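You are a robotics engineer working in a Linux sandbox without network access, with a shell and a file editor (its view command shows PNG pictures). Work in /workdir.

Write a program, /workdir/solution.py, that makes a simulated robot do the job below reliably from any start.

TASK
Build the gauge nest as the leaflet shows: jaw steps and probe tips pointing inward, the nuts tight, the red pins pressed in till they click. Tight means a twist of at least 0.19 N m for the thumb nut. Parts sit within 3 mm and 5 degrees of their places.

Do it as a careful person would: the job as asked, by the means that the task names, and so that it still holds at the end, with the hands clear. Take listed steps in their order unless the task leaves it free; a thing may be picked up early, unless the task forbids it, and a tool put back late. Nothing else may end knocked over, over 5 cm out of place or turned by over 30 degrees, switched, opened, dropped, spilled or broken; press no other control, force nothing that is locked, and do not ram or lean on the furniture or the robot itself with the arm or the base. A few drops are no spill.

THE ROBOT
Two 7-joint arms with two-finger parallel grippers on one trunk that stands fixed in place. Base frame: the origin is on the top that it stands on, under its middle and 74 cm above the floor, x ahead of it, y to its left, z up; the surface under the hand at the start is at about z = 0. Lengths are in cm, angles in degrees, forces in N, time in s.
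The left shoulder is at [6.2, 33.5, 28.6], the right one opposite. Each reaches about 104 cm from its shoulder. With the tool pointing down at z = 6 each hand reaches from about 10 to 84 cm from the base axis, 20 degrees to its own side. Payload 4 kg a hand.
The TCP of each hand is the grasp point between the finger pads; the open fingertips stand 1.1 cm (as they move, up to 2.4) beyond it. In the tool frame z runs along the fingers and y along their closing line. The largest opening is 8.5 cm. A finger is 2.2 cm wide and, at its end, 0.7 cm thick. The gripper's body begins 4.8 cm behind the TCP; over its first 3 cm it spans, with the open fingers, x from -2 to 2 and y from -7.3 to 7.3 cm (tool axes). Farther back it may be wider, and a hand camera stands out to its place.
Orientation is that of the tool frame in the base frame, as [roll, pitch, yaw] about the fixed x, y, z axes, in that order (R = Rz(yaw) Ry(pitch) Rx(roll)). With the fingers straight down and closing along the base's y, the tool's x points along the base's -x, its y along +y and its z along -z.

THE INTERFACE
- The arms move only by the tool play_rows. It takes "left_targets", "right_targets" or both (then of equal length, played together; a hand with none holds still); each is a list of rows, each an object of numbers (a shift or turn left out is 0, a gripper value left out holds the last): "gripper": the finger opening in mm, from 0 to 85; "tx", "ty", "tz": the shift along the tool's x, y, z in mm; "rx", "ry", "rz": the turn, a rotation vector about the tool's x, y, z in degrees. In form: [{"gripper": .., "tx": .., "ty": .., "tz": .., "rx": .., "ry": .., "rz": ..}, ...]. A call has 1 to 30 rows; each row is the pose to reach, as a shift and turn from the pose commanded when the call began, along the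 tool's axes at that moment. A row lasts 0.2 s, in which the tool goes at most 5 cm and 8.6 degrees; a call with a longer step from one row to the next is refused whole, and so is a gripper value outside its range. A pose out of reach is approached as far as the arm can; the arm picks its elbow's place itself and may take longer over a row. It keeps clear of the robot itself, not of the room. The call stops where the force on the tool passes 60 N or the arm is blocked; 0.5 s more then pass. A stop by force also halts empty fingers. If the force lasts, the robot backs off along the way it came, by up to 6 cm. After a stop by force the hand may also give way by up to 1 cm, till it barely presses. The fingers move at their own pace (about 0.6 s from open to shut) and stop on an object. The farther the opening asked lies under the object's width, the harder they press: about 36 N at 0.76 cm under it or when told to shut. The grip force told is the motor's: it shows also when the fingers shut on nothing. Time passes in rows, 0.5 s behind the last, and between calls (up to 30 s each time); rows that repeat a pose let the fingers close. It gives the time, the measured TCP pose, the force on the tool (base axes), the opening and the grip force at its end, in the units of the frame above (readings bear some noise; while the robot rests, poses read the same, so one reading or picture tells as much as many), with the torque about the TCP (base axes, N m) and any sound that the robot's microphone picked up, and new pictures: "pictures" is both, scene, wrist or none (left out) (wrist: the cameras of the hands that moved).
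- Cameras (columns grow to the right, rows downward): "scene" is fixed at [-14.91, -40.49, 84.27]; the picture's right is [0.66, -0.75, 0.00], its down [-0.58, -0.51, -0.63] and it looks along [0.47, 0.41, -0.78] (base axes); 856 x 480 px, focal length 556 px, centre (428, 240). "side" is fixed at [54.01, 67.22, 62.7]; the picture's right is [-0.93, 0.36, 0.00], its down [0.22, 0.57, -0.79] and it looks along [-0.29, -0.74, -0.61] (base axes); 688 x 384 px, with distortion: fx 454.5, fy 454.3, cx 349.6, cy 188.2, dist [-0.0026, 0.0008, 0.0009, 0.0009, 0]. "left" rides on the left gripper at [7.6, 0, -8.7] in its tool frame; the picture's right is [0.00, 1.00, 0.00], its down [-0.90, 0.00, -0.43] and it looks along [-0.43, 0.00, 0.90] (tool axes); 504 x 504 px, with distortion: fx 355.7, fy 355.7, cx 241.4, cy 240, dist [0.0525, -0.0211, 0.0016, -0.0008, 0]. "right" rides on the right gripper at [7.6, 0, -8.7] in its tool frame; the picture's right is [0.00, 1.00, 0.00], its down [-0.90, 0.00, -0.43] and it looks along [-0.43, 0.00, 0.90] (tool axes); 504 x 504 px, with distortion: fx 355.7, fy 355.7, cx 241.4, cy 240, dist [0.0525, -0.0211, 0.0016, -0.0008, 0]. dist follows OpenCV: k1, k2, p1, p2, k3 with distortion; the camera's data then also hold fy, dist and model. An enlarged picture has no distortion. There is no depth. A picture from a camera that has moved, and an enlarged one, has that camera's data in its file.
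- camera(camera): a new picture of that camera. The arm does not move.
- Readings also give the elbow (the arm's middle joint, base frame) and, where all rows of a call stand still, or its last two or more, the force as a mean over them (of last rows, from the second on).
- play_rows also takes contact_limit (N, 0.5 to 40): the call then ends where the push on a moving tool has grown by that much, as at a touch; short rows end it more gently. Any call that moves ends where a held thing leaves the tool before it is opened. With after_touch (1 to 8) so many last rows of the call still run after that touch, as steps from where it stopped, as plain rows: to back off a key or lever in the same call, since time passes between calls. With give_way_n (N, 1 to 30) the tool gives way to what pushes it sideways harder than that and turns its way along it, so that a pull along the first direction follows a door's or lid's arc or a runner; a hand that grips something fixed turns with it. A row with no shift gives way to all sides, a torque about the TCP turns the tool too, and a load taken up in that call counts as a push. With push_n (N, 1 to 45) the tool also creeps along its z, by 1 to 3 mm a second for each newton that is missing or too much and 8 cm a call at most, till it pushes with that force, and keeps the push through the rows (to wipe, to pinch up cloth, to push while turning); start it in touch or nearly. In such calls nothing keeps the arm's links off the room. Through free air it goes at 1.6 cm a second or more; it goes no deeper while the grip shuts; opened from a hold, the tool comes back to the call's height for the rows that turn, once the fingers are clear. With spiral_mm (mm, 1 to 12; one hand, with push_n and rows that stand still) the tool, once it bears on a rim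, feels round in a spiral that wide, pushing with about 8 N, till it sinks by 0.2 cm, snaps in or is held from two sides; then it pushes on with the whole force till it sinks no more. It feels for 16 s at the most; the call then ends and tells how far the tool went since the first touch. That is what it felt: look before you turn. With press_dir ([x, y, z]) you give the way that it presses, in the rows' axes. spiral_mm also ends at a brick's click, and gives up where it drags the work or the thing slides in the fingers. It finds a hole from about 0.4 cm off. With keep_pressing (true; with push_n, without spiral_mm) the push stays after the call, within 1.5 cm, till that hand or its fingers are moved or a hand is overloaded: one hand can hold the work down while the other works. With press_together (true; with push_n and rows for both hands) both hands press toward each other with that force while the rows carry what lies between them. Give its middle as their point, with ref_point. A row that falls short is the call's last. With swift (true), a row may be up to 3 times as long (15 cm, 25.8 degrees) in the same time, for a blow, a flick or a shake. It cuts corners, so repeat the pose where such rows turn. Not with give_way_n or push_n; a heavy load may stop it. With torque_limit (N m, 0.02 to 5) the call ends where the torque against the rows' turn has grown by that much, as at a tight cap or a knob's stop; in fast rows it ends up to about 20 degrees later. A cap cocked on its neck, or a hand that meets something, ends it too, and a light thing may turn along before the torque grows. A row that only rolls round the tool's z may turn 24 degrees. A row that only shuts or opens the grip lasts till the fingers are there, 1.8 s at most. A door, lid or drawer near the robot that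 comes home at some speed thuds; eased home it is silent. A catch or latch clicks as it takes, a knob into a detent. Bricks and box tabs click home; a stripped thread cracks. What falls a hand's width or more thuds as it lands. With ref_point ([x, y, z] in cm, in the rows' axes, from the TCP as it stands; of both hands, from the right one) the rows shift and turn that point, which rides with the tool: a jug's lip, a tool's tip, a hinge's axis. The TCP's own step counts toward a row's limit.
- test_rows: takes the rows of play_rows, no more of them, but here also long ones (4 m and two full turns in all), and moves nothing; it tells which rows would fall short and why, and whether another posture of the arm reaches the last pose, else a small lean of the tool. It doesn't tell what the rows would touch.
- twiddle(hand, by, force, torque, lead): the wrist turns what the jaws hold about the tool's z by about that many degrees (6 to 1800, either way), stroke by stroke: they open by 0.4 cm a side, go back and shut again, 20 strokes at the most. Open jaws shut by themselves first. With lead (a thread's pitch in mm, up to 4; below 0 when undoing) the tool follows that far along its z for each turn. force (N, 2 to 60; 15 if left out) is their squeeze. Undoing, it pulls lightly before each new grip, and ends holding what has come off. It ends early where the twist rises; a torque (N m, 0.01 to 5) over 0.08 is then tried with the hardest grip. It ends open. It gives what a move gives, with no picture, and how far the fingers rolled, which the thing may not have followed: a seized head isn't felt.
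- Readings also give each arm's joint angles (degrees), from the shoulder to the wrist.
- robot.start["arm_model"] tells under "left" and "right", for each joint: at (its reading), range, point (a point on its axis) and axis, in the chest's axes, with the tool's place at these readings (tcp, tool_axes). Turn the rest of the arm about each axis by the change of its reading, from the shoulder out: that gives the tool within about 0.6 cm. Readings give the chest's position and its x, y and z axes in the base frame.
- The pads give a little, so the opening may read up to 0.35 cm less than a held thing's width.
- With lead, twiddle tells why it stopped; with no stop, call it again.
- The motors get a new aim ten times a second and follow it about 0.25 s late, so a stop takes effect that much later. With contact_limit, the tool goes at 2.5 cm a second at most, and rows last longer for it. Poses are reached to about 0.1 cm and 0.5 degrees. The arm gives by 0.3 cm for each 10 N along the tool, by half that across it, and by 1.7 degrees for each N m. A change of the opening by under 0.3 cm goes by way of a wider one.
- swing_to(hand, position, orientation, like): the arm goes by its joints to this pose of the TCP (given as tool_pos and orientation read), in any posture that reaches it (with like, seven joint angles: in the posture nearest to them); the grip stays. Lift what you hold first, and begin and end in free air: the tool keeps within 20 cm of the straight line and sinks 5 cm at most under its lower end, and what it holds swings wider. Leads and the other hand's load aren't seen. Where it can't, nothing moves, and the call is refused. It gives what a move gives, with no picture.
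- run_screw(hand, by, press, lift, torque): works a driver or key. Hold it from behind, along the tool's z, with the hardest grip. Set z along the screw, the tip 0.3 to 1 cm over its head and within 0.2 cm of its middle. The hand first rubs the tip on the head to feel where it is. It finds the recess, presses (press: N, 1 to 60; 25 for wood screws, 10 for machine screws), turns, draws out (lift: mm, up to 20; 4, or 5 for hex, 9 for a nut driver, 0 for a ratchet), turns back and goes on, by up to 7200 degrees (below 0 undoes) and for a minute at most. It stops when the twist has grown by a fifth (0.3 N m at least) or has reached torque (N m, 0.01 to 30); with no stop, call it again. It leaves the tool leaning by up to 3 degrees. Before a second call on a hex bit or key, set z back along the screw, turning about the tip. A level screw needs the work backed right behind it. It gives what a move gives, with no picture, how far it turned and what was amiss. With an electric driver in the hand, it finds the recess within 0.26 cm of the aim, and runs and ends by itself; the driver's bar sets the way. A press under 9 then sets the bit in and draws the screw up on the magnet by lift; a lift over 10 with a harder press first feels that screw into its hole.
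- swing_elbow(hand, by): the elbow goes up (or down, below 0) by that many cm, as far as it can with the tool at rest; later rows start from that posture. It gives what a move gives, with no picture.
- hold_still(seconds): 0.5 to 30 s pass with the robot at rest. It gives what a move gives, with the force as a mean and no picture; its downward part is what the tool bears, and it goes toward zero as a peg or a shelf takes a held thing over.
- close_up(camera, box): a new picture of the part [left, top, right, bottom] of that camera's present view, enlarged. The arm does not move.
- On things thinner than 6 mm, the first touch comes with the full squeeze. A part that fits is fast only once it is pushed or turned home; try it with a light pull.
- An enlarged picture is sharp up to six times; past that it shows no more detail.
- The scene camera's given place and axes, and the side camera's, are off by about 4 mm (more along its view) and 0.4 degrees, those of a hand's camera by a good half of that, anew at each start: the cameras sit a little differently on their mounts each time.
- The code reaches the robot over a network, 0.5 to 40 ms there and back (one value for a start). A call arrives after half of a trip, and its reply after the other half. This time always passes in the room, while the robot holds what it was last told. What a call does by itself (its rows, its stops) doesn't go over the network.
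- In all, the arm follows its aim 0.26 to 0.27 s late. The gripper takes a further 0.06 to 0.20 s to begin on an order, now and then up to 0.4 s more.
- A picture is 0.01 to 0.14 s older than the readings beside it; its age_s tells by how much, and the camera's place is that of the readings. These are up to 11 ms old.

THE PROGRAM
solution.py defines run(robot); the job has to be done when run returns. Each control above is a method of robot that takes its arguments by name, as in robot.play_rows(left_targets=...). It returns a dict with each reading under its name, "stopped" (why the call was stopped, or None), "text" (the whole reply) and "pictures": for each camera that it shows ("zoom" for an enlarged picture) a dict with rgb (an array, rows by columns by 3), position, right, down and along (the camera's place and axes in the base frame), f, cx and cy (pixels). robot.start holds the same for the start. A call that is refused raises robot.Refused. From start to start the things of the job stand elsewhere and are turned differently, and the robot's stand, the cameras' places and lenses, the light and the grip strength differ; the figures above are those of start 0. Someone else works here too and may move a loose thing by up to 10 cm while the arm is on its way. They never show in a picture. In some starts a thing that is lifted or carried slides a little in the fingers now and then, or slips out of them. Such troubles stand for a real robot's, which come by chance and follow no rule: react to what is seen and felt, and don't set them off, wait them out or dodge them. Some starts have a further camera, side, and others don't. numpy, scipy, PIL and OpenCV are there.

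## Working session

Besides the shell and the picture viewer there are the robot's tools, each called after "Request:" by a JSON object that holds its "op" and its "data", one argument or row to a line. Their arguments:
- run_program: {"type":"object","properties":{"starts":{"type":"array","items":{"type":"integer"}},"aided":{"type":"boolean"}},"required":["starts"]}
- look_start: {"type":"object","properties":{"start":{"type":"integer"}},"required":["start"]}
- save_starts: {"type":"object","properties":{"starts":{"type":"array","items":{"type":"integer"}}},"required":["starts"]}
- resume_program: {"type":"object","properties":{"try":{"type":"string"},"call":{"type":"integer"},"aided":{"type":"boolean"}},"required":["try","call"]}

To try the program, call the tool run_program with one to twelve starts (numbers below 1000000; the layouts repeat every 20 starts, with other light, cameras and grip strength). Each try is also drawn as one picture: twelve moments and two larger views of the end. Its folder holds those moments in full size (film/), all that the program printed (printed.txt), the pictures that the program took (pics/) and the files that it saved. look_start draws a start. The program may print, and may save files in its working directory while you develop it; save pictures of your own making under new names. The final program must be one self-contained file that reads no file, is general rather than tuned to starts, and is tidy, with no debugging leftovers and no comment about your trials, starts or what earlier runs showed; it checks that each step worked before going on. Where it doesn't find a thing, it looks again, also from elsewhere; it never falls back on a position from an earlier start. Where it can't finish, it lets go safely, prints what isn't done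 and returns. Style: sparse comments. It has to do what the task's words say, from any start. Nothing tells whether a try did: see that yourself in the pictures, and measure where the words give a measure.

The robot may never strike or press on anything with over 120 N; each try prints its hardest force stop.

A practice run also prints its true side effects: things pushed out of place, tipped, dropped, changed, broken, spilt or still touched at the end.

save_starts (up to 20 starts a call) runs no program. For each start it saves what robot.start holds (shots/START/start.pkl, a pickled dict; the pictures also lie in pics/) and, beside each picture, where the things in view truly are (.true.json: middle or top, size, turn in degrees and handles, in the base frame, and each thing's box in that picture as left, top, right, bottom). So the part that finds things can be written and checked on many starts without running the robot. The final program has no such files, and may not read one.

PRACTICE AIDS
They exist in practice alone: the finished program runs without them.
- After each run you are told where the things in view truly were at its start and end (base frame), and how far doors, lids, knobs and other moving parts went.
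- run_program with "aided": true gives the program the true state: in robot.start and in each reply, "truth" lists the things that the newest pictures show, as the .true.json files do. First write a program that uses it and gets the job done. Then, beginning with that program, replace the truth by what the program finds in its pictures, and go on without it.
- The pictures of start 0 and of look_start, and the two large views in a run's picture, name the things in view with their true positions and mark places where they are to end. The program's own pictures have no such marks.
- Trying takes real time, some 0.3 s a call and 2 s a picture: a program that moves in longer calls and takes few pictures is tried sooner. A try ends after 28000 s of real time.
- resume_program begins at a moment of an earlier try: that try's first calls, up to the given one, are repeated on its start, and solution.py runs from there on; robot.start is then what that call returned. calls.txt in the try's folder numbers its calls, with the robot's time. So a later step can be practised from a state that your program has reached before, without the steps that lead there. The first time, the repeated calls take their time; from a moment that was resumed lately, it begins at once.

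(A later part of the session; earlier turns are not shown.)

```bash
cd /workdir && ls && wc -l src/*.py && ls tools && ls tries 2>/dev/null | tail -30
```

```text
pics
runs
shots
solution.py
src
src_013
src_015
start0
tools
v
   239 src/a_geom.py
   176 src/b_models.py
   292 src/c_vision.py
   155 src/d_arm.py
   311 src/e_scene.py
   288 src/f_plan.py
   474 src/g_job.py
    94 src/x0.py
   158 src/x_dev.py
  2187 total
collect.py
ctx.py
dev.py
drops.py
flip.py
ins.py
lm.py
meas.py
mk.py
mock.py
mont.py
plates.json
rec.py
sub.py
survey009.py
t4.py
t5.py
t6.py
t7.py
truth.py
```

```bash
cd /workdir && cat src/a_geom.py src/b_models.py
```

```text
"""Builds the gauge nest: cone, jaws, thumb nuts, probes, locking pins.

Lengths are in cm and angles in degrees. A pose is a 4x4 matrix.
"""
import collections
import contextlib
import functools
import itertools
import math

import cv2
import numpy as np
from scipy import ndimage
from scipy.spatial import cKDTree
from scipy.spatial.transform import Rotation

X, Y, Z = np.eye(3)


# ---------------------------------------------------------------- poses

def unit(v):
    v = np.asarray(v, float)
    return v / (np.linalg.norm(v, axis=-1, keepdims=True) + 1e-12)


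def rot(axis, angle):
    x, y, z = unit(axis)
    k = np.array([[0, -z, y], [z, 0, -x], [-y, x, 0]])
    a = math.radians(angle)
    return np.eye(3) + math.sin(a) * k + (1 - math.cos(a)) * k @ k


def pose(p=(0, 0, 0), R=None):
    T = np.eye(4)
    T[:3, 3] = p
    if R is not None:
        T[:3, :3] = R
    return T


def turn(axis, angle):
    return pose(R=rot(axis, angle))


def inv(T):
    return pose(-T[:3, :3].T @ T[:3, 3], T[:3, :3].T)


def apply(T, P):
    return np.asarray(P, float) @ T[:3, :3].T + T[:3, 3]


def shifted(T, d):
    return pose(T[:3, 3] + d, T[:3, :3])


def nudge(v):
    """Pose of a shift v[:3] and a rotation vector v[3:] in radians."""
    return pose(v[:3], Rotation.from_rotvec(v[3:]).as_matrix())


def rotvec(R):
    return Rotation.from_matrix(R).as_rotvec(degrees=True)


def angle_between(a, b):
    return math.degrees(math.acos(np.clip(unit(a) @ unit(b), -1, 1)))


def align(a, b):
    """The smallest rotation that takes direction a to direction b."""
    axis = np.cross(unit(a), unit(b))
    if np.linalg.norm(axis) < 1e-6:
        axis = np.cross(a, X if abs(unit(a)[0]) < 0.9 else Y)
    return rot(axis, angle_between(a, b))


def heading(v):
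    return math.degrees(math.atan2(v[1], v[0]))


def polar(r, angle, z=0.0):
    return np.array([r * math.cos(math.radians(angle)), r * math.sin(math.radians(angle)), z])


def wrap(a):
    return (a + 180) % 360 - 180


def norm(v):
    return float(np.linalg.norm(v))


def apart(A, B):
    """Distance and angle between two poses."""
    return norm(A[:3, 3] - B[:3, 3]), norm(rotvec(A[:3, :3].T @ B[:3, :3]))


def close(A, B, distance, angle):
    return bool(np.all(np.less(apart(A, B), (distance, angle))))


# ---------------------------------------------------------------- solids

class Shape:
    """A union of convex pieces, with the edges that show in a picture."""

    def __init__(self, step=0.25):
        self.step = step
        self.pieces, self.tints, self.hulls, self.cones = [], [], [], []
        self.points, self.tangents = np.zeros((0, 3)), np.zeros((0, 3))
        self.marks = []

    def _piece(self, normals, anchors, corners, tint, T):
        n = unit(normals) @ T[:3, :3].T
        self.pieces.append((n, np.sum(n * apply(T, anchors), 1)))
        self.hulls.append(apply(T, corners))
        self.tints.append(tint)
        self.centres = np.array([h.mean(0) for h in self.hulls])
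        self.radii = np.array([np.linalg.norm(h - c, axis=1).max() for h, c in zip(self.hulls, self.centres)])
        self.reach = float((np.linalg.norm(self.centres, axis=1) + self.radii).max())

    def _edge(self, P, tangents, T, flat):
        """A flat edge shows without a corner, as the rim of a hole or an inlay does."""
        self.marks += range(len(self.points), len(self.points) + len(P) * flat)
        self.points = np.vstack([self.points, apply(T, P)])
        self.tangents = np.vstack([self.tangents, unit(tangents) @ T[:3, :3].T])

    def _count(self, length, least):
        return max(least, int(length / self.step))

    def line(self, a, b, T=np.eye(4), flat=False):
        a, b = np.asarray(a, float), np.asarray(b, float)
        n = self._count(norm(b - a), 1)
        self._edge(a + np.outer((np.arange(n) + 0.5) / n, b - a), np.tile(b - a, (n, 1)), T, flat)
        return self

    def ring(self, r, z, T=np.eye(4), flat=False):
        n = min(self._count(6.3 * r, 12), 120)
        a = np.arange(n) * 2 * math.pi / n
        c, s = np.cos(a), np.sin(a)
        self._edge(np.c_[r * c, r * s, np.full(n, z)], np.c_[-s, c, 0 * a], T, flat)
        return self

    def prism(self, x0, x1, section, tint, T=np.eye(4), edges=True):
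        """A convex (y, z) section drawn out along x."""
        s = np.array(section, float)
        d = np.roll(s, -1, 0) - s
        n = np.c_[d[:, 1], -d[:, 0]]
        n *= np.sign(np.sum(n * (s - s.mean(0)), 1))[:, None]
        a, b = np.c_[np.full(len(s), x0), s], np.c_[np.full(len(s), x1), s]
        self._piece(np.vstack([np.c_[np.zeros(len(s)), n], -X, X]), np.vstack([a, a[0], b[0]]),
                    np.vstack([a, b]), tint, T)
        for i in range(len(s) if edges else 0):
            self.line(a[i], b[i], T).line(a[i - 1], a[i], T).line(b[i - 1], b[i], T)
        return self

    def box(self, x, y, z, tint, T=np.eye(4), edges=True):
        return self.prism(*x, [(y[0], z[0]), (y[1], z[0]), (y[1], z[1]), (y[0], z[1])], tint, T, edges)

    def lathe(self, profile, tint, T=np.eye(4), edges=True, sides=20):
        """A convex (radius, z) profile turned about z."""
        a = np.arange(sides) * 2 * math.pi / sides
        out = np.c_[np.cos(a), np.sin(a), 0 * a]
        normals, anchors = [[-Z, Z]], [[Z * profile[0][1], Z * profile[-1][1]]]
        for (r0, z0), (r1, z1) in zip(profile, profile[1:]):
            normals.append(out * (z1 - z0) + Z * (r0 - r1))
            anchors.append(out * r0 + Z * z0)
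            if edges:
                self.cones.append((T, r0, z0, r1, z1, self._count(z1 - z0, 1)))
        self._piece(np.vstack(normals), np.vstack(anchors), np.vstack([out * r + Z * z for r, z in profile]), tint, T)
        for r, z in profile if edges else ():
            self.ring(r, z, T)
        return self

    def outline(self, eye):
        """Points on all edges and contours, with their tangents, for a camera at eye."""
        P, D = [self.points], [self.tangents]
        for T, r0, z0, r1, z1, n in self.cones:
            e = apply(inv(T), eye)
            c = (r0 + (r1 - r0) * (e[2] - z0) / (z1 - z0)) / (math.hypot(e[0], e[1]) + 1e-9)
            for side in (-1, 1):
                a = heading(e) + side * math.degrees(math.acos(np.clip(c, -1, 1)))
                p0, p1 = apply(T, [polar(r0, a, z0), polar(r1, a, z1)])
                P.append(p0 + np.outer((np.arange(n) + 0.5) / n, p1 - p0))
                D.append(np.tile(unit(p1 - p0) * (abs(c) < 0.97), (n, 1)))
        return np.vstack(P), np.vstack(D)

    def cast(self, eye, rays):
        """Distance, piece and normal of the first hit along each unit ray."""
        far = np.full(len(rays), np.inf)
        piece, normal = np.full(len(rays), -1), np.zeros((len(rays), 3))
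        to = self.centres - eye
        near = np.sum(to * to, 1) - (rays @ to.T) ** 2 < self.radii ** 2 * 1.1
        for k in np.flatnonzero(near.any(0)):
            n, d = self.pieces[k]
            i = np.flatnonzero(near[:, k])
            rate = rays[i] @ n.T + 1e-12
            t = (d - n @ eye) / rate
            ins = np.where(rate < 0, t, -np.inf)
            enter = ins.max(1)
            hit = (enter < np.where(rate > 0, t, np.inf).min(1)) & (enter > 0) & (enter < far[i])
            far[i[hit]], piece[i[hit]], normal[i[hit]] = enter[hit], k, n[ins.argmax(1)[hit]]
        return far, piece, normal

    def seen(self, eye):
        """The edge points that show to a camera at eye, a small step across each, and the tints on both sides."""
        P, along = self.outline(eye)
        far = np.linalg.norm(P - eye, axis=1)
        side = np.cross(unit(P - eye), along)
        ok = np.linalg.norm(side, axis=1) > 0.3
        side = 0.025 * unit(side)
        hit, piece, normal = (a.reshape(2, len(P), *a.shape[1:])
                              for a in self.cast(eye, unit(np.vstack([P + side, P - side]) - eye)))
        hit, tint = np.minimum(hit, 1e3), np.array(self.tints + [-1])[piece]
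        sharp = (abs(hit[0] - hit[1]) > 0.3) | (np.sum(normal[0] * normal[1], 1) < 0.85) | (tint[0] != tint[1])
        sharp[self.marks] = True
        ok &= sharp & (hit.max(0) > far - 0.12) & (hit.min(0) < far + 0.3)
        return P[ok], side[ok], tint[:, ok]

    def bounds(self):
        corners = np.vstack(self.hulls)
        return np.array([corners.min(0), corners.max(0)])

    def skin(self):
        """Points spread over the edges and the round sides."""
        return np.vstack([self.points] + [self.outline(polar(99, a))[0][len(self.points)::2] for a in (0, 45, 90, 135)])

    def gaps(self, P, slack, limit):
        """For each nearby piece, its least distance from the points less their slack."""
        out = []
        near = np.linalg.norm(P[:, None] - self.centres, axis=2) - slack[:, None] < self.radii + limit
        for k in np.flatnonzero(near.any(0)):
            n, d = self.pieces[k]
            out.append(((P[near[:, k]] @ n.T - d).max(1) - slack[near[:, k]]).min())
        return out


# ---------------------------------------------------------------- the kit

MAT, DISC, METAL, DARK, RED, GOLD, BLUE, CAP, ANY = range(9)
PLATE_TOP, PLATE_RADIUS, STUD_RADIUS = 1.2, 12.2, 6.41
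JAW_HOLE = -1.03


def plate_shape():
    s = Shape(0.3).lathe([(PLATE_RADIUS, 0), (PLATE_RADIUS, PLATE_TOP)], DISC, edges=False, sides=48)
    s.ring(PLATE_RADIUS - 0.03, PLATE_TOP, flat=True)
    s.lathe([(0.59, PLATE_TOP), (0.59, 3.0), (0.46, 3.17)], METAL)
    s.box((-11.3, -9.7), (-2.8, 2.8), (1.1, PLATE_TOP + 0.01), ANY, edges=False)
    for side in (-1, 1):
        s.box((-1.25, 1.25), (11.5, 14.7), (0, 0.5), METAL, turn(Z, 90 + 90 * side), edges=False)
    for angle in (0, 120, 240):
        T = turn(Z, angle)
        for x0, x1 in ((5.57, 6.35), (8.92, 9.4), (9.93, 11.66)):
            s.box((x0, x1), (-1.03, 0.91), (PLATE_TOP, 2.88), DARK, T)
            for k, outer in ((-1, 1.03), (1, 0.91)):
                wall = [(0.635, 2.88), (outer, 2.88), (outer, 3.78), (0.8, 3.78), (0.635, 3.53)]
                s.prism(x0, x1, [(k * y, z) for y, z in wall], DARK, T)
        s.lathe([(0.61, PLATE_TOP), (0.61, 4.1)], DARK, T @ pose([11.07, 1.25, 0]))
        T = turn(Z, angle + 60)
        for k in (-1, 1):
            rail = [(1.05, PLATE_TOP), (1.49, PLATE_TOP), (1.49, 1.8), (1.19, 1.8), (1.05, 1.55)]
            s.prism(3.61, 7.8, [(k * y, z) for y, z in rail], DARK, T)
        s.lathe([(0.285, PLATE_TOP), (0.285, 4.15), (0.2, 4.3)], METAL, T @ pose([STUD_RADIUS, 0, 0]))
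    return s


def cone_shape():
    s = Shape(0.2).lathe([(2.7, 0), (2.7, 2.55), (1.32, 3.6)], BLUE, sides=32)
    return s.lathe([(1.3, 3.6), (1.3, 5.05), (1.15, 5.2)], BLUE)


def jaw_shape():
    """The step is at the +x end."""
    s = Shape(0.15).box((-2.4, 1.28), (-0.98, 0.98), (0, 1.8), METAL)
    s.box((1.28, 2.36), (-0.98, 0.98), (0, 1.0), METAL)
    for z, y in ((0, -0.63), (1.8, 0.63)):
        s.ring(0.38, z, pose([JAW_HOLE, 0, 0]), flat=True).line((1.35, y, 1.0), (2.3, y, 1.0), flat=True)
    seam = [(1.28, -0.98, 0.95), (1.28, -0.98, 0), (1.28, 0.98, 0), (1.28, 0.98, 0.95)]
    for a, b in zip(seam, seam[1:]):
        s.line(a, b, flat=True)
    return s


def nut_shape():
    s = Shape(0.12).lathe([(0.73, 0), (0.73, 0.65)], GOLD).lathe([(1.21, 0.65), (1.21, 1.72)], GOLD)
    return s.ring(0.37, 1.72, flat=True).ring(0.37, 0, flat=True)


def probe_shape():
    """The red tip is at the +z end."""
    s = Shape(0.15).lathe([(0.4, -4.4), (0.55, -4.2), (0.56, -3.23)], CAP)
    s.lathe([(0.6, -3.23), (0.6, 3.16)], METAL).lathe([(0.835, -1.32), (0.835, -0.93)], METAL)
    return s.lathe([(0.335, 3.16), (0.29, 3.85)], DARK).lathe([(0.19, 3.85), (0.19, 4.22), (0.06, 4.33)], RED)


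def pin_shape():
    s = Shape(0.1).lathe([(0.18, 0), (0.27, 0.12), (0.27, 1.35)], METAL)
    return s.lathe([(1.1, 1.35), (1.1, 1.69)], RED).lathe([(0.745, 1.69), (0.745, 2.87), (0.62, 3.0)], RED)


def stand_shape():
    s = Shape(0.4).box((-6.2, 6.2), (-1.8, 1.8), (0, 0.6), DARK)
    for x in (-4, 0, 4):
        s.lathe([(0.85, 0.6), (0.85, 2.5)], DARK, pose([x, 0, 0]))
    return s


def rest_shape():
    s = Shape(0.5).box((-5.5, 5.5), (-6.2, 6.2), (0, 0.8), DARK)
    for y in (-2.2, 2.2):
        s.box((-4.9, 4.9), (y - 0.45, y + 0.45), (0.8, 2.5), DARK, edges=False)
    return s


def leaflet_shape():
    """An easel whose front foot lies along x, leaning back toward +y."""
    s = Shape(1.0).prism(-21, 21, [(0, 0), (0.3, 0), (1.1, 1.6), (0.8, 1.6)], METAL)
    s.prism(-21, 21, [(0.8, 1.6), (1.1, 1.6), (13.6, 26.5), (13.3, 26.5)], ANY)
    return s.prism(-21, 21, [(0.3, 0), (19.3, 0), (19.3, 0.3), (13.6, 26.5)], ANY, edges=False)


SHAPES = dict(plate=plate_shape(), cone=cone_shape(), jaw=jaw_shape(), nut=nut_shape(), probe=probe_shape(),
              pin=pin_shape(), stand=stand_shape(), rest=rest_shape(), leaflet=leaflet_shape())


Seat = collections.namedtuple('Seat', 'kind index')
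COUNT = dict(cone=1, jaw=3, nut=3, probe=3, pin=3, stand=1, rest=1)
PARTS = ('cone', 'jaw', 'nut', 'probe', 'pin')
ROUND = ('cone', 'nut', 'probe', 'pin')
SEATS = [Seat(kind, i) for kind in PARTS for i in range(COUNT[kind])]
# Height above its seat at which a part first meets the plate's fittings, and up to which it counts as put on.
ENTRY = dict(cone=2.0, jaw=3.1, nut=1.3, probe=1.15, pin=1.35)
SETTLED = dict(cone=0.25, jaw=0.25, nut=1.07, probe=0.17, pin=0.95)
# The directions in each thing that can point up when it rests, the usual one first.
RESTS = dict(cone=[Z, X, unit([1, 0, -0.56]), -Z], jaw=[Z, Y, -Y, -Z, X], nut=[Z, unit([1, 0, 0.74]), X, -Z],
             probe=[unit([1, 0, -0.055])], pin=[Z, unit([1, 0, -0.29]), unit([1, 0, 0.65]), -Z], stand=[Z], rest=[Z])


def seat_pose(seat):
    """A part's place on the plate."""
    cradle, stud = turn(Z, 120 * seat.index), turn(Z, 120 * seat.index + 60) @ pose([STUD_RADIUS, 0, PLATE_TOP])
    return dict(cone=pose([0, 0, PLATE_TOP]), jaw=stud @ turn(Z, 180) @ pose([-JAW_HOLE, 0, 0]),
                nut=stud @ pose([0, 0, 1.8]), probe=cradle @ pose([8.535, 0, 3.48]) @ turn(Y, -90),
                pin=cradle @ pose([11.07, 1.25, 2.78]))[seat.kind]


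class Thing:
    def __init__(self, kind, T, shape=None):
        self.kind, self.T, self.shape = kind, T, shape or SHAPES[kind]
        self.views, self.score, self.seat, self.fast, self.setbacks, self.moves = [], 0.0, None, False, 0, 0
        self.centre, self.size = self.shape.bounds.mean(0), np.ptp(self.shape.bounds, axis=0).max() / 2

    @property
    def middle(self):
        return apply(self.T, self.centre)


def gaps(P, slack, things):
    """For each thing near the points, its pieces' distances from them."""
    out, slack = [], np.zeros(len(P)) + slack
    for thing in things:
        local = apply(inv(thing.T), P)
        near = np.linalg.norm(local, axis=1) - slack < thing.shape.reach + 1.5
        if near.any():
            out.append(thing.shape.gaps(local[near], slack[near], 1.5))
    return [np.array(g) for g in out if g]


def least(found):
    return min((g.min() for g in found), default=1.5)


# ---------------------------------------------------------------- the robot's body

def fingertip(opening):
    """How far the fingers reach beyond the TCP."""
    return math.sqrt(5.7 ** 2 - (opening / 2 - 0.6) ** 2) - 3.28


@functools.lru_cache(None)
def hand_shape(opening):
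    h, tip = opening / 2, fingertip(opening)
    s = Shape(0.4)
    for k in (-1, 1):
        for x, section in ((1.1, [(h, tip), (h + 0.75, tip), (h + 0.75, tip - 3.8), (h, tip - 3.8)]),
                           (0.7, [(h, tip - 0.65), (h + 1.42, tip - 0.65), (h + 1.42, tip - 4), (h, tip - 4)])):
            s.prism(-x, x, [(k * y, z) for y, z in section], ANY)
    s.step = 1.0
    for k in (-1, 1):
        for x, section in ((1.4, [(h + 0.1, tip - 3.9), (h + 1.5, tip - 3.9), (h + 3.2, tip - 4.8),
                                  (h + 3.2, tip - 5.8), (h + 0.1, tip - 5.8)]),
                           (2.0, [(h + 0.1, tip - 5.2), (h + 3.2, tip - 5.4), (7.3, -8.5), (0.6, -9.5)])):
            s.prism(-x, x, [(k * y, z) for y, z in section], ANY)
    s.box((-2, 2), (-4.3, 4.3), (-10, -4.8), ANY).box((-5.5, -3.2), (-2, 2), (-12.5, -8.4), ANY)
    s.box((-3.8, 3.8), (-3.8, 3.8), (-17, -8), ANY).box((3.8, 8.3), (-4.7, 4.7), (-17, -14), ANY)
    for y in (-1.4, 1.4):
        corners = [(6.3, y, -9.3), (8.8, y, -8.2), (10.2, y, -10.7), (7.5, y, -11.9)]
        for i in range(4):
            s.line(corners[i - 1], corners[i])
    return s


def rod(shape, a, b, radius):
    a, b = np.asarray(a, float), np.asarray(b, float)
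    return shape.lathe([(radius, 0), (radius, norm(b - a))], ANY, pose(a, align(Z, b - a)), edges=False, sides=12)


def mast_shape():
    s = rod(rod(Shape(), (0, 0, 0), (0, 0, 8), 4.7), (0, 0, 8), (-32, 0, 90), 2.4)
    return s.box((-13.5, 7.5), (-3, 3), (7.5, 11), ANY, edges=False)
```

```bash
cd /workdir && cat src/c_vision.py src/d_arm.py
```

```text
# ---------------------------------------------------------------- pictures

SECTORS = 12


def ramp(v, low, high):
    return np.clip((v - low) / (high - low), 0, 1)


def chroma(rgb):
    """Log red over green, log blue over green, log green."""
    r, g, b = np.log(cv2.GaussianBlur(rgb, (0, 0), 1.0) + 10).transpose(2, 0, 1)
    return np.stack([r - g, b - g, g])


def mat_colour(rgb):
    c = chroma(rgb)
    green = (c[0] < -0.12) & (c[1] < -0.03)
    return np.median(c[:, green], 1) if green.mean() > 0.1 else None


def tint_layers(rgb, mat):
    """How well each pixel suits each tint, from 0 to 255, judged against the colour of the mat."""
    u, v, level = chroma(rgb) - (mat + [0.26, 0.17, 0]).astype(np.float32)[:, None, None]
    green, yellow = ramp(-2.7 * u - 1.76 * v, 0.35, 0.65), 0.55 * u - 0.84 * v
    red = ramp(u, 0.12, 0.3) * ramp(u + v, -0.05, 0.05)
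    blue = ramp(v, 0.15, 0.3)
    cap = ramp(yellow, 0.05, 0.1) * ramp(-u, 0.06, 0.12) * (v > -0.45)
    gold = ramp(yellow, 0.12, 0.25) * (1 - cap) * (1 - red)
    plain = 1 - np.max([red, blue, cap, gold], 0)
    metal = plain * (1 - green)
    dark = metal * ramp(-level, 0.2, 0.6)
    gold = np.maximum(gold, 0.8 * ramp(rgb[..., :2].min(2), 215, 240))
    return np.uint8(255 * np.stack([plain * green, metal, metal, dark, red, gold, blue, cap, np.ones_like(red)], -1))


@functools.lru_cache(None)
def templates(kind):
    """How a thing looks from all sides, in cm as complex numbers: its edge points and normals, and tinted spots."""
    shape, found = SHAPES[kind], []
    heights = np.linspace(-0.993, 0.993, 150)[:150 if kind in PARTS else 30]
    sights = [polar(math.sqrt(1 - z * z), 137.5 * k, z) for k, z in enumerate(heights)]
    if kind in ROUND:
        sights = [rot(Y, a) @ Z for a in (range(42, 139, 12) if kind == 'probe' else range(0, 181, 12))]
    far = 22 if kind in PARTS else 36
    grid = np.stack(np.meshgrid(*[np.linspace(-1, 1, 51) * shape.reach] * 2, [far]), -1).reshape(-1, 3)
    for sight in sights:
        R, eye = align(sight, Z), shape.bounds.mean(0) - far * sight
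        P, side, _ = shape.seen(eye)
        edge, beside, spots = (far * (q[:, 0] + 1j * q[:, 1]) / q[:, 2]
                               for q in ((P - eye) @ R.T, (P + side - eye) @ R.T, grid))
        tint = np.array(shape.tints + [-1])[shape.cast(eye, unit(grid) @ R)[1]]
        groups = [np.flatnonzero(tint == t) for t in set(tint) - {-1}]
        i = spread(np.arange(len(P)), 48)
        j = np.hstack([spread(group, round(3 * len(group) ** 0.25)) for group in groups])
        found.append((R, edge[i], (beside - edge)[i], len(P) * shape.step, spots[j], tint[j]))
    return found


def spread(items, n):
    return items[(np.arange(0.5, n) * len(items) / n).astype(int)]


def sector(normal):
    return np.rint(np.angle(normal) * SECTORS / math.pi).astype(int) % SECTORS


class View:
    """One undistorted picture of a hand camera, and what is believed to be in it."""

    def __init__(self, picture, arm, body):
        u, _, v = np.linalg.svd(np.c_[picture['right'], picture['down'], picture['along']])
        self.given, self.arm, self.body = pose(picture['position'], u @ v), arm, body
        self.f, self.centre = picture['f'], np.array([picture['cx'], picture['cy']]) - 0.4
        rgb = picture['rgb'].astype(np.float32)
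        self.size, self.relief = len(rgb), cv2.GaussianBlur(np.sqrt(rgb + 4), (0, 0), 0.8)
        if arm.mat is None:
            arm.mat = mat_colour(rgb)
        self.like = tint_layers(rgb, np.array([-0.26, -0.17, 5.0]) if arm.mat is None else arm.mat)

    @property
    def camera(self):
        return self.given @ self.arm.mount

    @property
    def eye(self):
        return self.camera[:3, 3]

    def project(self, P):
        q = apply(inv(self.camera), P)
        return q[..., :2] / np.maximum(q[..., 2:], 1e-3) * self.f + self.centre

    def rays(self, uv):
        q = (np.asarray(uv, float) - self.centre) / self.f
        return unit(np.concatenate([q, np.ones_like(q[..., :1])], -1)) @ self.camera[:3, :3].T

    def at_height(self, uv, z):
        rays = self.rays(uv)
        return self.eye + rays * (z - self.eye[2]) / np.minimum(rays[..., 2:], -1e-3)

    def inside(self, uv, border=0):
        return ((uv >= border) & (uv <= self.size - 1 - border)).all(-1)

    def read(self, layer, uv):
        """Values of a layer of any resolution at picture coordinates."""
        i = np.clip((uv + 0.5) * (len(layer) / self.size), 0, len(layer) - 1).astype(int)
        return layer[i[..., 1], i[..., 0]]

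    def likeness(self, uv):
        return self.read(self.like, uv) / 255

    def grid(self):
        steps = np.arange(0.5, self.size, 2)
        return np.stack(np.meshgrid(steps, steps), -1)

    def render(self, things):
        """Half-size layers: the distance, tint and index of the nearest known thing."""
        shape = (self.size // 2,) * 2
        self.things = []
        self.depth = np.full(shape, 1e3, np.float32)
        self.tint, self.owner = np.full(shape, MAT, np.int8), np.full(shape, -1, np.int8)
        self.bundle = self.rays(self.grid()).reshape(-1, 3).astype(np.float32)
        for thing in self.body + things:
            self.draw(thing)

    def draw(self, thing):
        eye = apply(inv(thing.T), self.eye)
        to = thing.T[:3, 3] - self.eye
        near = np.flatnonzero(to @ to - (self.bundle @ to) ** 2 < thing.shape.reach ** 2)
        for i in np.array_split(near, 1 + len(near) // 8000):
            far, piece, _ = thing.shape.cast(eye, self.bundle[i] @ thing.T[:3, :3])
            front = far < self.depth.flat[i]
            self.depth.flat[i[front]], self.owner.flat[i[front]] = far[front], len(self.things)
            self.tint.flat[i[front]] = np.array(thing.shape.tints)[piece[front]]
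        self.things.append(thing)

    def hidden(self, P, thing, border=0):
        """Which points lie behind something other than the thing."""
        uv, far = self.project(P), np.linalg.norm(P - self.eye, axis=-1)
        own = self.things.index(thing) if thing in self.things else -2
        out = ~self.inside(uv, 4)
        for d in ((0, 0), (-1, -1), (-1, 1), (1, -1), (1, 1))[:5 if border else 1]:
            at = uv + np.multiply(d, border)
            out |= (self.read(self.depth, at) < far - 0.6) & (self.read(self.owner, at) != own)
        return out

    def edges(self, thing, T):
        """Visible edge points of a thing at pose T, their normals in the picture and the tints on both sides."""
        P, side, tint = thing.shape.seen(apply(inv(T), self.eye))
        W = apply(T, P)
        ok = ~self.hidden(W, thing, 3)
        return W[ok], unit(self.project(apply(T, P + side)[ok]) - self.project(W[ok])), tint[:, ok]

    def snap(self, uv, normals, tints, span):
        """Offset along each normal to the likeliest edge within the span, its strength and its colour match."""
        s = np.arange(-span - 1, span + 1.01, 0.5)
        line = (uv[:, None] + normals[:, None] * s[:, None]).astype(np.float32)
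        across = np.c_[-normals[:, 1], normals[:, 0]][:, None].astype(np.float32)
        profile = sum(cv2.remap(self.relief, line + k * across, None, cv2.INTER_LINEAR,
                                borderMode=cv2.BORDER_REPLICATE) for k in (-1.5, 0, 1.5)) / 3
        slope, s = np.linalg.norm(profile[:, 2:] - profile[:, :-2], axis=2), s[1:-1]
        peaks = slope[:, 1:-1] * ((slope[:, 1:-1] >= slope[:, 2:]) & (slope[:, 1:-1] >= slope[:, :-2]))
        match = 1
        for tint, other, way in ((tints[0], tints[1], 1), (tints[1], tints[0], -1)):
            x, y = np.rint(line[:, 2:-2] + 2.5 * way * normals[:, None]).clip(0, self.size - 1).astype(int).T
            like = self.like[y, x, np.where(tint < 0, other, tint)] / 255
            match = match * np.where(tint < 0, 1 - 0.7 * like, 0.15 + 0.85 * like).T
        i = np.arange(len(uv))
        k = (np.sqrt(peaks) * (0.1 + match) * np.exp(-0.5 * (s[1:-1] / span) ** 2)).argmax(1)
        a, b, c = slope[i, k], slope[i, k + 1], slope[i, k + 2]
        return s[k + 1] + 0.25 * np.clip((a - c) / (a - 2 * b + c - 1e-9), -2, 2), peaks[i, k], match[i, k]

    def patch(self, thing, T, cell):
        """A grid of picture points over the thing at pose T, with its distance and tint at each."""
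        uv = self.project(apply(T, np.vstack(thing.shape.hulls))).clip(-self.size, 2 * self.size)
        grid = np.stack(np.meshgrid(*(np.arange(a, b + cell, cell) for a, b in zip(uv.min(0), uv.max(0)))), -1)
        far, piece, _ = thing.shape.cast(apply(inv(T), self.eye), self.rays(grid).reshape(-1, 3) @ T[:3, :3])
        return grid, far.reshape(grid.shape[:2]), np.array(thing.shape.tints + [-1])[piece].reshape(grid.shape[:2])

    def pixels(self, length, P):
        return length * self.f / max(apply(inv(self.camera), P)[2], 5)

    def judge(self, thing, T):
        """How much of the thing at pose T is in sight, how well it matches, and the length of edge that it explains."""
        grid, far, tint = self.patch(thing, T, self.pixels(thing.shape.step, T[:3, 3]))
        uv, far, tint = grid[tint >= 0], far[tint >= 0], tint[tint >= 0]
        shown = ~self.hidden(self.eye + self.rays(uv) * far[:, None], thing)
        W, normals, tints = self.edges(thing, T)
        if shown.sum() < 10 or len(W) < 10:
            return 0.0, 0.0, 0.0
        like, tint = self.likeness(uv[shown]), tint[shown]
        groups = [np.maximum(like[tint == t, t], 0.4 * (t == METAL)) for t in set(tint)]
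        colour = np.average([g.mean() for g in groups], weights=[len(g) ** 0.3 for g in groups])
        near, uv = max(1.2, self.pixels(0.06, T[:3, 3])), self.project(W)
        offset, strength, _ = self.snap(uv, normals, tints, math.ceil(2 * near))
        support = ramp(strength, 0.1, 0.45) * np.exp(-0.5 * (offset / near) ** 2)
        spots = (uv + offset[:, None] * normals) / self.pixels(thing.shape.step, T[:3, 3])
        shared = np.maximum(1 - cKDTree(spots).query(spots, 6)[0], 0).sum(1)
        length = (support / shared - 0.4 * (1 - support)).sum() * thing.shape.step
        return shown.mean(), support.mean() * colour, length * colour

    def ridges(self):
        """Picture points on edges, with their normals and strengths."""
        slope = cv2.Sobel(self.relief, -1, 1, 0) / 8 + 1j * cv2.Sobel(self.relief, -1, 0, 1) / 8
        slope = np.sqrt((slope ** 2).sum(2))
        on = cv2.Canny(np.int16(100 * slope.real), np.int16(100 * slope.imag), 12, 25, L2gradient=True) > 0
        return np.argwhere(on)[:, ::-1] * 1.0, unit(np.c_[slope[on].real, slope[on].imag]), ramp(abs(slope[on]), 0, 0.5)

    def bare(self, uv):
        """Which picture points should show nothing but the mat or the plate's face."""
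        return self.read(ndimage.binary_erosion(self.tint <= DISC, iterations=2), uv)

    def match(self, kind, middle, count):
        """Poses of a thing near a point, in any attitude, that suit the edges and colours in the picture."""
        thing, distance = Thing(kind, np.eye(4)), norm(middle - self.eye)
        cell, facing = 0.06 + 0.022 * thing.size, align(Z, middle - self.eye)
        span, half = int(0.9 * thing.size / cell), int(2.3 * thing.size / cell)
        uv, normals, strength = self.ridges
        at, beside = (distance / cell * (q[:, 0] + 1j * q[:, 1]) / q[:, 2]
                      for q in (self.rays(uv) @ facing, self.rays(uv + normals) @ facing))
        ok = np.maximum(abs(at.real), abs(at.imag)) < half
        x, y = (np.rint(a[ok] + half).astype(int) for a in (at.real, at.imag))
        edges = np.zeros((SECTORS, 2 * half + 1, 2 * half + 1), np.float32)
        np.maximum.at(edges, (sector(beside - at)[ok], y, x), (strength * (0.6 + 0.4 * self.bare(uv)))[ok])
        edges = np.maximum(edges, 0.75 * ndimage.maximum_filter1d(edges, 3, 0, mode='wrap'))
        edges = np.max([k * ndimage.maximum_filter(edges, (1, n, n)) for k, n in ((1, 1), (0.9, 3), (0.5, 5))], 0)
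        grid = np.stack(np.meshgrid(*[np.arange(-half, half + 1) * cell] * 2, [distance]), -1)[:, :, 0]
        uv = self.project(self.eye + grid @ facing.T)
        layers = np.uint8(100 * np.concatenate([edges, self.likeness(uv).transpose(2, 0, 1)]))
        windows = np.lib.stride_tricks.sliding_window_view(layers, (2 * span + 1,) * 2, (1, 2))
        rolls = np.arange(0, 360, 15 if thing.size < 3 else 6)
        spin, ups, found = np.exp(1j * np.radians(rolls))[:, None], np.array([facing[2] @ rot(Z, a) for a in rolls]), []

        def mean(layer, points):
            x, y = (np.rint(a / cell + half - span).astype(int) for a in (points.real, points.imag))
            return windows[layer, y, x].sum(1, dtype=np.uint16) / (100.0 * points.shape[1])

        for R, edge, normal, length, spots, tints in templates(kind):
            slant = np.degrees(abs(np.arccos(np.clip(ups @ R[:, 2], -1, 1)) - math.acos(RESTS[kind][0][2])))
            score = mean(sector(normal * spin), edge * spin) * (0.2 + mean(SECTORS + tints, spots * spin))
            score *= 1 + 0.25 * ramp(slant, 18, 9)[:, None, None]
            k, y, x = np.unravel_index(score.argmax(), score.shape)
            ray = unit([x - span, y - span, distance / cell])
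            T = pose(self.eye + distance * facing @ ray, facing @ align(Z, ray) @ rot(Z, rolls[k]) @ R)
            found.append((score.max() * length ** 0.25, T @ pose(-thing.centre)))
        return [T for _, T in sorted(found, key=lambda f: -f[0])[:count]]


def fit(thing, T, views, sigma, spans, axes=np.eye(3), prior=None, arm=None):
    """The pose near T at which the thing's edges meet those in the views.

    sigma is the trust in the prior pose, as shifts (cm) and turns (degrees) about the given axes.
    spans are the search distances of the rounds, in cm. With an arm, its camera mount is fitted too.
    """
    prior = T if prior is None else prior
    scale = np.r_[1, 1, 1, [math.pi / 180] * 3]
    sigma = np.r_[np.multiply(sigma, scale), np.array([0.3, 0.3, 0.4, 0.5, 0.5, 0.5]) * scale * (1 if arm else 1e-5)]
    middle = thing.centre
    for span in spans:
        centre, rows = apply(T, middle), []
        for view in views:
            W, normals, tints = view.edges(thing, T)
            if len(W) < 5:
                continue
            C = view.camera
            q = apply(inv(C), W)
            pixel = q[:, 2] / view.f
            reach = max(1.5, span / pixel.mean())
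            offset, strength, match = view.snap(view.project(W), normals, tints, math.ceil(2 * reach) / 2)
            g = np.c_[normals, -np.sum(normals * q[:, :2], 1) / q[:, 2]]
            w = g @ C[:3, :3].T
            weight = ramp(strength, 0.1, 0.9) * (0.2 + match) / (0.04 + pixel) ** 2
            rows.append(np.c_[w @ axes, np.cross(W - centre, w) @ axes, -g, -np.cross(q, g),
                              offset * pixel, weight, reach * pixel])
        if not rows:
            break
        rows = np.vstack(rows)
        J, error, weight, reach = rows[:, :12], rows[:, 12], rows[:, 13], rows[:, 14]
        mount = arm.mount if arm else np.eye(4)
        drift = np.r_[(centre - apply(prior, middle)) @ axes, np.radians(rotvec(T[:3, :3] @ prior[:3, :3].T)) @ axes,
                      mount[:3, 3], np.radians(rotvec(mount[:3, :3]))]
        step = np.zeros(12)
        for tolerance in (1.0, 0.6, 0.4, 0.3, 0.3):
            w = weight / (1 + ((error - J @ step) / (tolerance * reach)) ** 2) ** 2
            step = np.linalg.solve(J.T @ (J * w[:, None]) + np.diag(sigma ** -2), J.T @ (w * error) - drift / sigma ** 2)
        T = pose(centre) @ nudge(np.r_[axes @ step[:3], axes @ step[3:6]]) @ pose(-centre) @ T
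        if arm:
            arm.mount = arm.mount @ nudge(step[6:])
    return T


# ---------------------------------------------------------------- arms

UPPER_ARM, FOREARM, WRIST = 42.1, 31.4, 30.95
DOWN = np.diag([-1.0, 1.0, -1.0])
LENS, SIGHT = np.array([7.6, 0, -8.7]), unit([-0.43, 0, 0.9])


class Trouble(Exception):
    """A step went wrong; looking again and retrying may mend it."""


class Defeat(Exception):
    """The job cannot be finished."""


class Link:
    """The robot with its latest readings."""

    def __init__(self, robot):
        self.robot, self.reply, self.clicked = robot, robot.start, False

    def call(self, control, **arguments):
        try:
            reply = getattr(self.robot, control)(**arguments)
        except self.robot.Refused as refusal:
            raise Trouble(f'{control} was refused: {refusal}')
        if 'left_tool_pos' in reply:
            self.reply = reply
        self.clicked |= 'snap' in reply['text'] or 'click' in reply['text']
        return reply


class Arm:
    def __init__(self, link, name):
        self.link, self.name, self.side = link, name, 1 if name == 'left' else -1
        self.shoulder = np.array([6, 33 * self.side, 28.6])
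        self.column = Thing('robot', np.eye(4), rod(Shape(), self.shoulder * [1, 1, 0], self.shoulder + 5 * Z, 4.9))
        self.aim, self.mount, self.mat, self.nest = self.tool, np.eye(4), None, None
        self.held, self.hold, self.width = None, None, 0.0
        self.home = self.facing((32, 53, 34), -60, 10) if self.side > 0 else self.facing((34, -38, 46), 0, 10)

    def reading(self, key):
        return np.array(self.link.reply[f'{self.name}_{key}'], float)

    @property
    def tool(self):
        return pose(self.reading('tool_pos'), Rotation.from_euler('xyz', self.reading('orientation'), True).as_matrix())

    @property
    def joints(self):
        return self.reading('joint angles')

    @property
    def opening(self):
        return float(np.clip(self.reading('gripper_width'), 0, 8.5))

    @property
    def parked(self):
        return np.allclose(self.aim, self.home)

    def facing(self, p, roll, tilt):
        """A downward tool pose at p. At roll 0 the camera is on the far side; tilt turns it to look straight down."""
        return pose(p, rot(Z, heading(p - self.shoulder) + 180 + roll) @ DOWN @ rot(Y, tilt))

    def solve(self, T):
        """Joint angles with the elbow up for a tool pose, or None."""
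        w = T[:3, 3] - WRIST * T[:3, 2] - self.shoulder
        d, azimuth = norm(w), heading(w)
        if not 26.8 < d < 72 or abs(azimuth) > 135:
            return None
        elbow = 180 - math.degrees(math.acos((UPPER_ARM ** 2 + FOREARM ** 2 - d * d) / (2 * UPPER_ARM * FOREARM)))
        lift = angle_between(w, Z) - math.degrees(math.acos((UPPER_ARM ** 2 + d * d - FOREARM ** 2) / (2 * UPPER_ARM * d)))
        M = (rot(Z, azimuth) @ rot(Y, lift + elbow)).T @ T[:3, :3] @ rot(Z, 180)
        a, b, c = heading(M[:, 2]), angle_between(M[:, 2], Z), heading([-M[2, 0], M[2, 1]])
        if abs(a) > 90:
            a, b, c = wrap(a + 180), -b, wrap(c + 180)
        if abs(b) > 110 or abs(c) > 160 or lift < -20:
            return None
        return np.array([-self.side * azimuth, lift, 0, elbow, self.side * a, b, self.side * c])

    def forward(self, q):
        """Elbow, wrist and tool pose for joint angles."""
        R = rot(Z, -self.side * q[0]) @ rot(Y, q[1])
        elbow = self.shoulder + UPPER_ARM * R[:, 2]
        R = R @ rot(Z, self.side * q[2]) @ rot(Y, q[3])
        wrist = elbow + FOREARM * R[:, 2]
        R = R @ rot(Z, self.side * q[4]) @ rot(Y, q[5]) @ rot(Z, self.side * q[6] + 180)
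        return elbow, wrist, pose(wrist + WRIST * R[:, 2], R)

    def limbs(self, q, radii, end):
        """Upper arm, forearm and wrist as rods, up to a place on the tool's axis."""
        elbow, wrist, tool = self.forward(q)
        joints, links = [self.shoulder, elbow, wrist, apply(tool, end * Z)], Shape()
        for a, b, radius in zip(joints, joints[1:], radii):
            rod(links, a, b, radius)
        return Thing('robot', np.eye(4), links)

    def body(self):
        hand = Thing('robot', self.tool, hand_shape(round(self.opening, 1)))
        return [self.limbs(self.joints, (6, 5.5, 4.5), -16), hand, self.column]

    def envelope(self, q, opening):
        """Points of the hand and arm, each with the room that it needs around it."""
        elbow, wrist, tool = self.forward(q)
        hand = hand_shape(round(opening, 1)).points
        joints = [(self.shoulder + elbow) / 2, elbow, wrist, apply(tool, [0, 0, -19])]
        spine = np.vstack([np.linspace(a, b, 7) for a, b in zip(joints, joints[1:])])
        slack = np.clip(0.1 * (fingertip(opening) - hand[:, 2] - 1.5), 0, 0.8)
        return np.vstack([apply(tool, hand), spine]), np.r_[slack, np.full(len(spine), 5.5)]

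    def moved(self, reply, target):
        """Books a finished move, and notices a lost load."""
        self.aim = self.tool if reply['stopped'] or target is None else target
        if self.held and (self.opening < self.width - 0.6 or 'left the' in (reply['stopped'] or '')):
            raise Trouble(f'the {self.held.kind} slipped out')
        return reply

    def play(self, rows, target, **options):
        return self.moved(self.link.call('play_rows', **{f'{self.name}_targets': rows}, **options), target)

    def rows(self, poses):
        steps = [inv(self.aim) @ T for T in poses]
        return [dict(zip(('tx', 'ty', 'tz', 'rx', 'ry', 'rz'), np.r_[10 * D[:3, 3], rotvec(D[:3, :3])].tolist()))
                for D in steps]

    def line(self, T, step=3.0, **options):
        """A straight move. True if it got there."""
        D = inv(self.aim) @ T
        shift, spin = D[:3, 3], np.radians(rotvec(D[:3, :3]))
        n = int(np.clip(math.ceil(max(norm(shift) / step, norm(spin) / 0.12)), 1, 30))
        reply = self.play(self.rows([self.aim @ nudge(np.r_[shift, spin] * (k + 1) / n) for k in range(n)]), T, **options)
        if norm(self.tool[:3, 3] - T[:3, 3]) > 0.6:
            self.aim = self.tool
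            return False
        return not reply['stopped']

    def rise(self, height, step=3.0):
        return self.line(shifted(self.aim, height * Z), step)

    def swing(self, T):
        orientation = Rotation.from_matrix(T[:3, :3]).as_euler('xyz', True)
        reply = self.link.call('swing_to', hand=self.name, position=T[:3, 3].tolist(),
                               orientation=orientation.tolist(), like=self.solve(T).tolist())
        if self.moved(reply, T)['stopped'] or norm(self.tool[:3, 3] - T[:3, 3]) > 1:
            self.aim = self.tool
            raise Trouble(f'the {self.name} arm did not get through')

    def fingers(self, opening):
        self.play([{'gripper': float(np.clip(10 * opening, 0, 85))}], self.aim)

    def push(self, force, rows=8, **options):
        """Presses straight down."""
        return self.play([{'tz': 0}] * rows, None, push_n=force, press_dir=(-self.aim[2, :3]).tolist(), **options)
```

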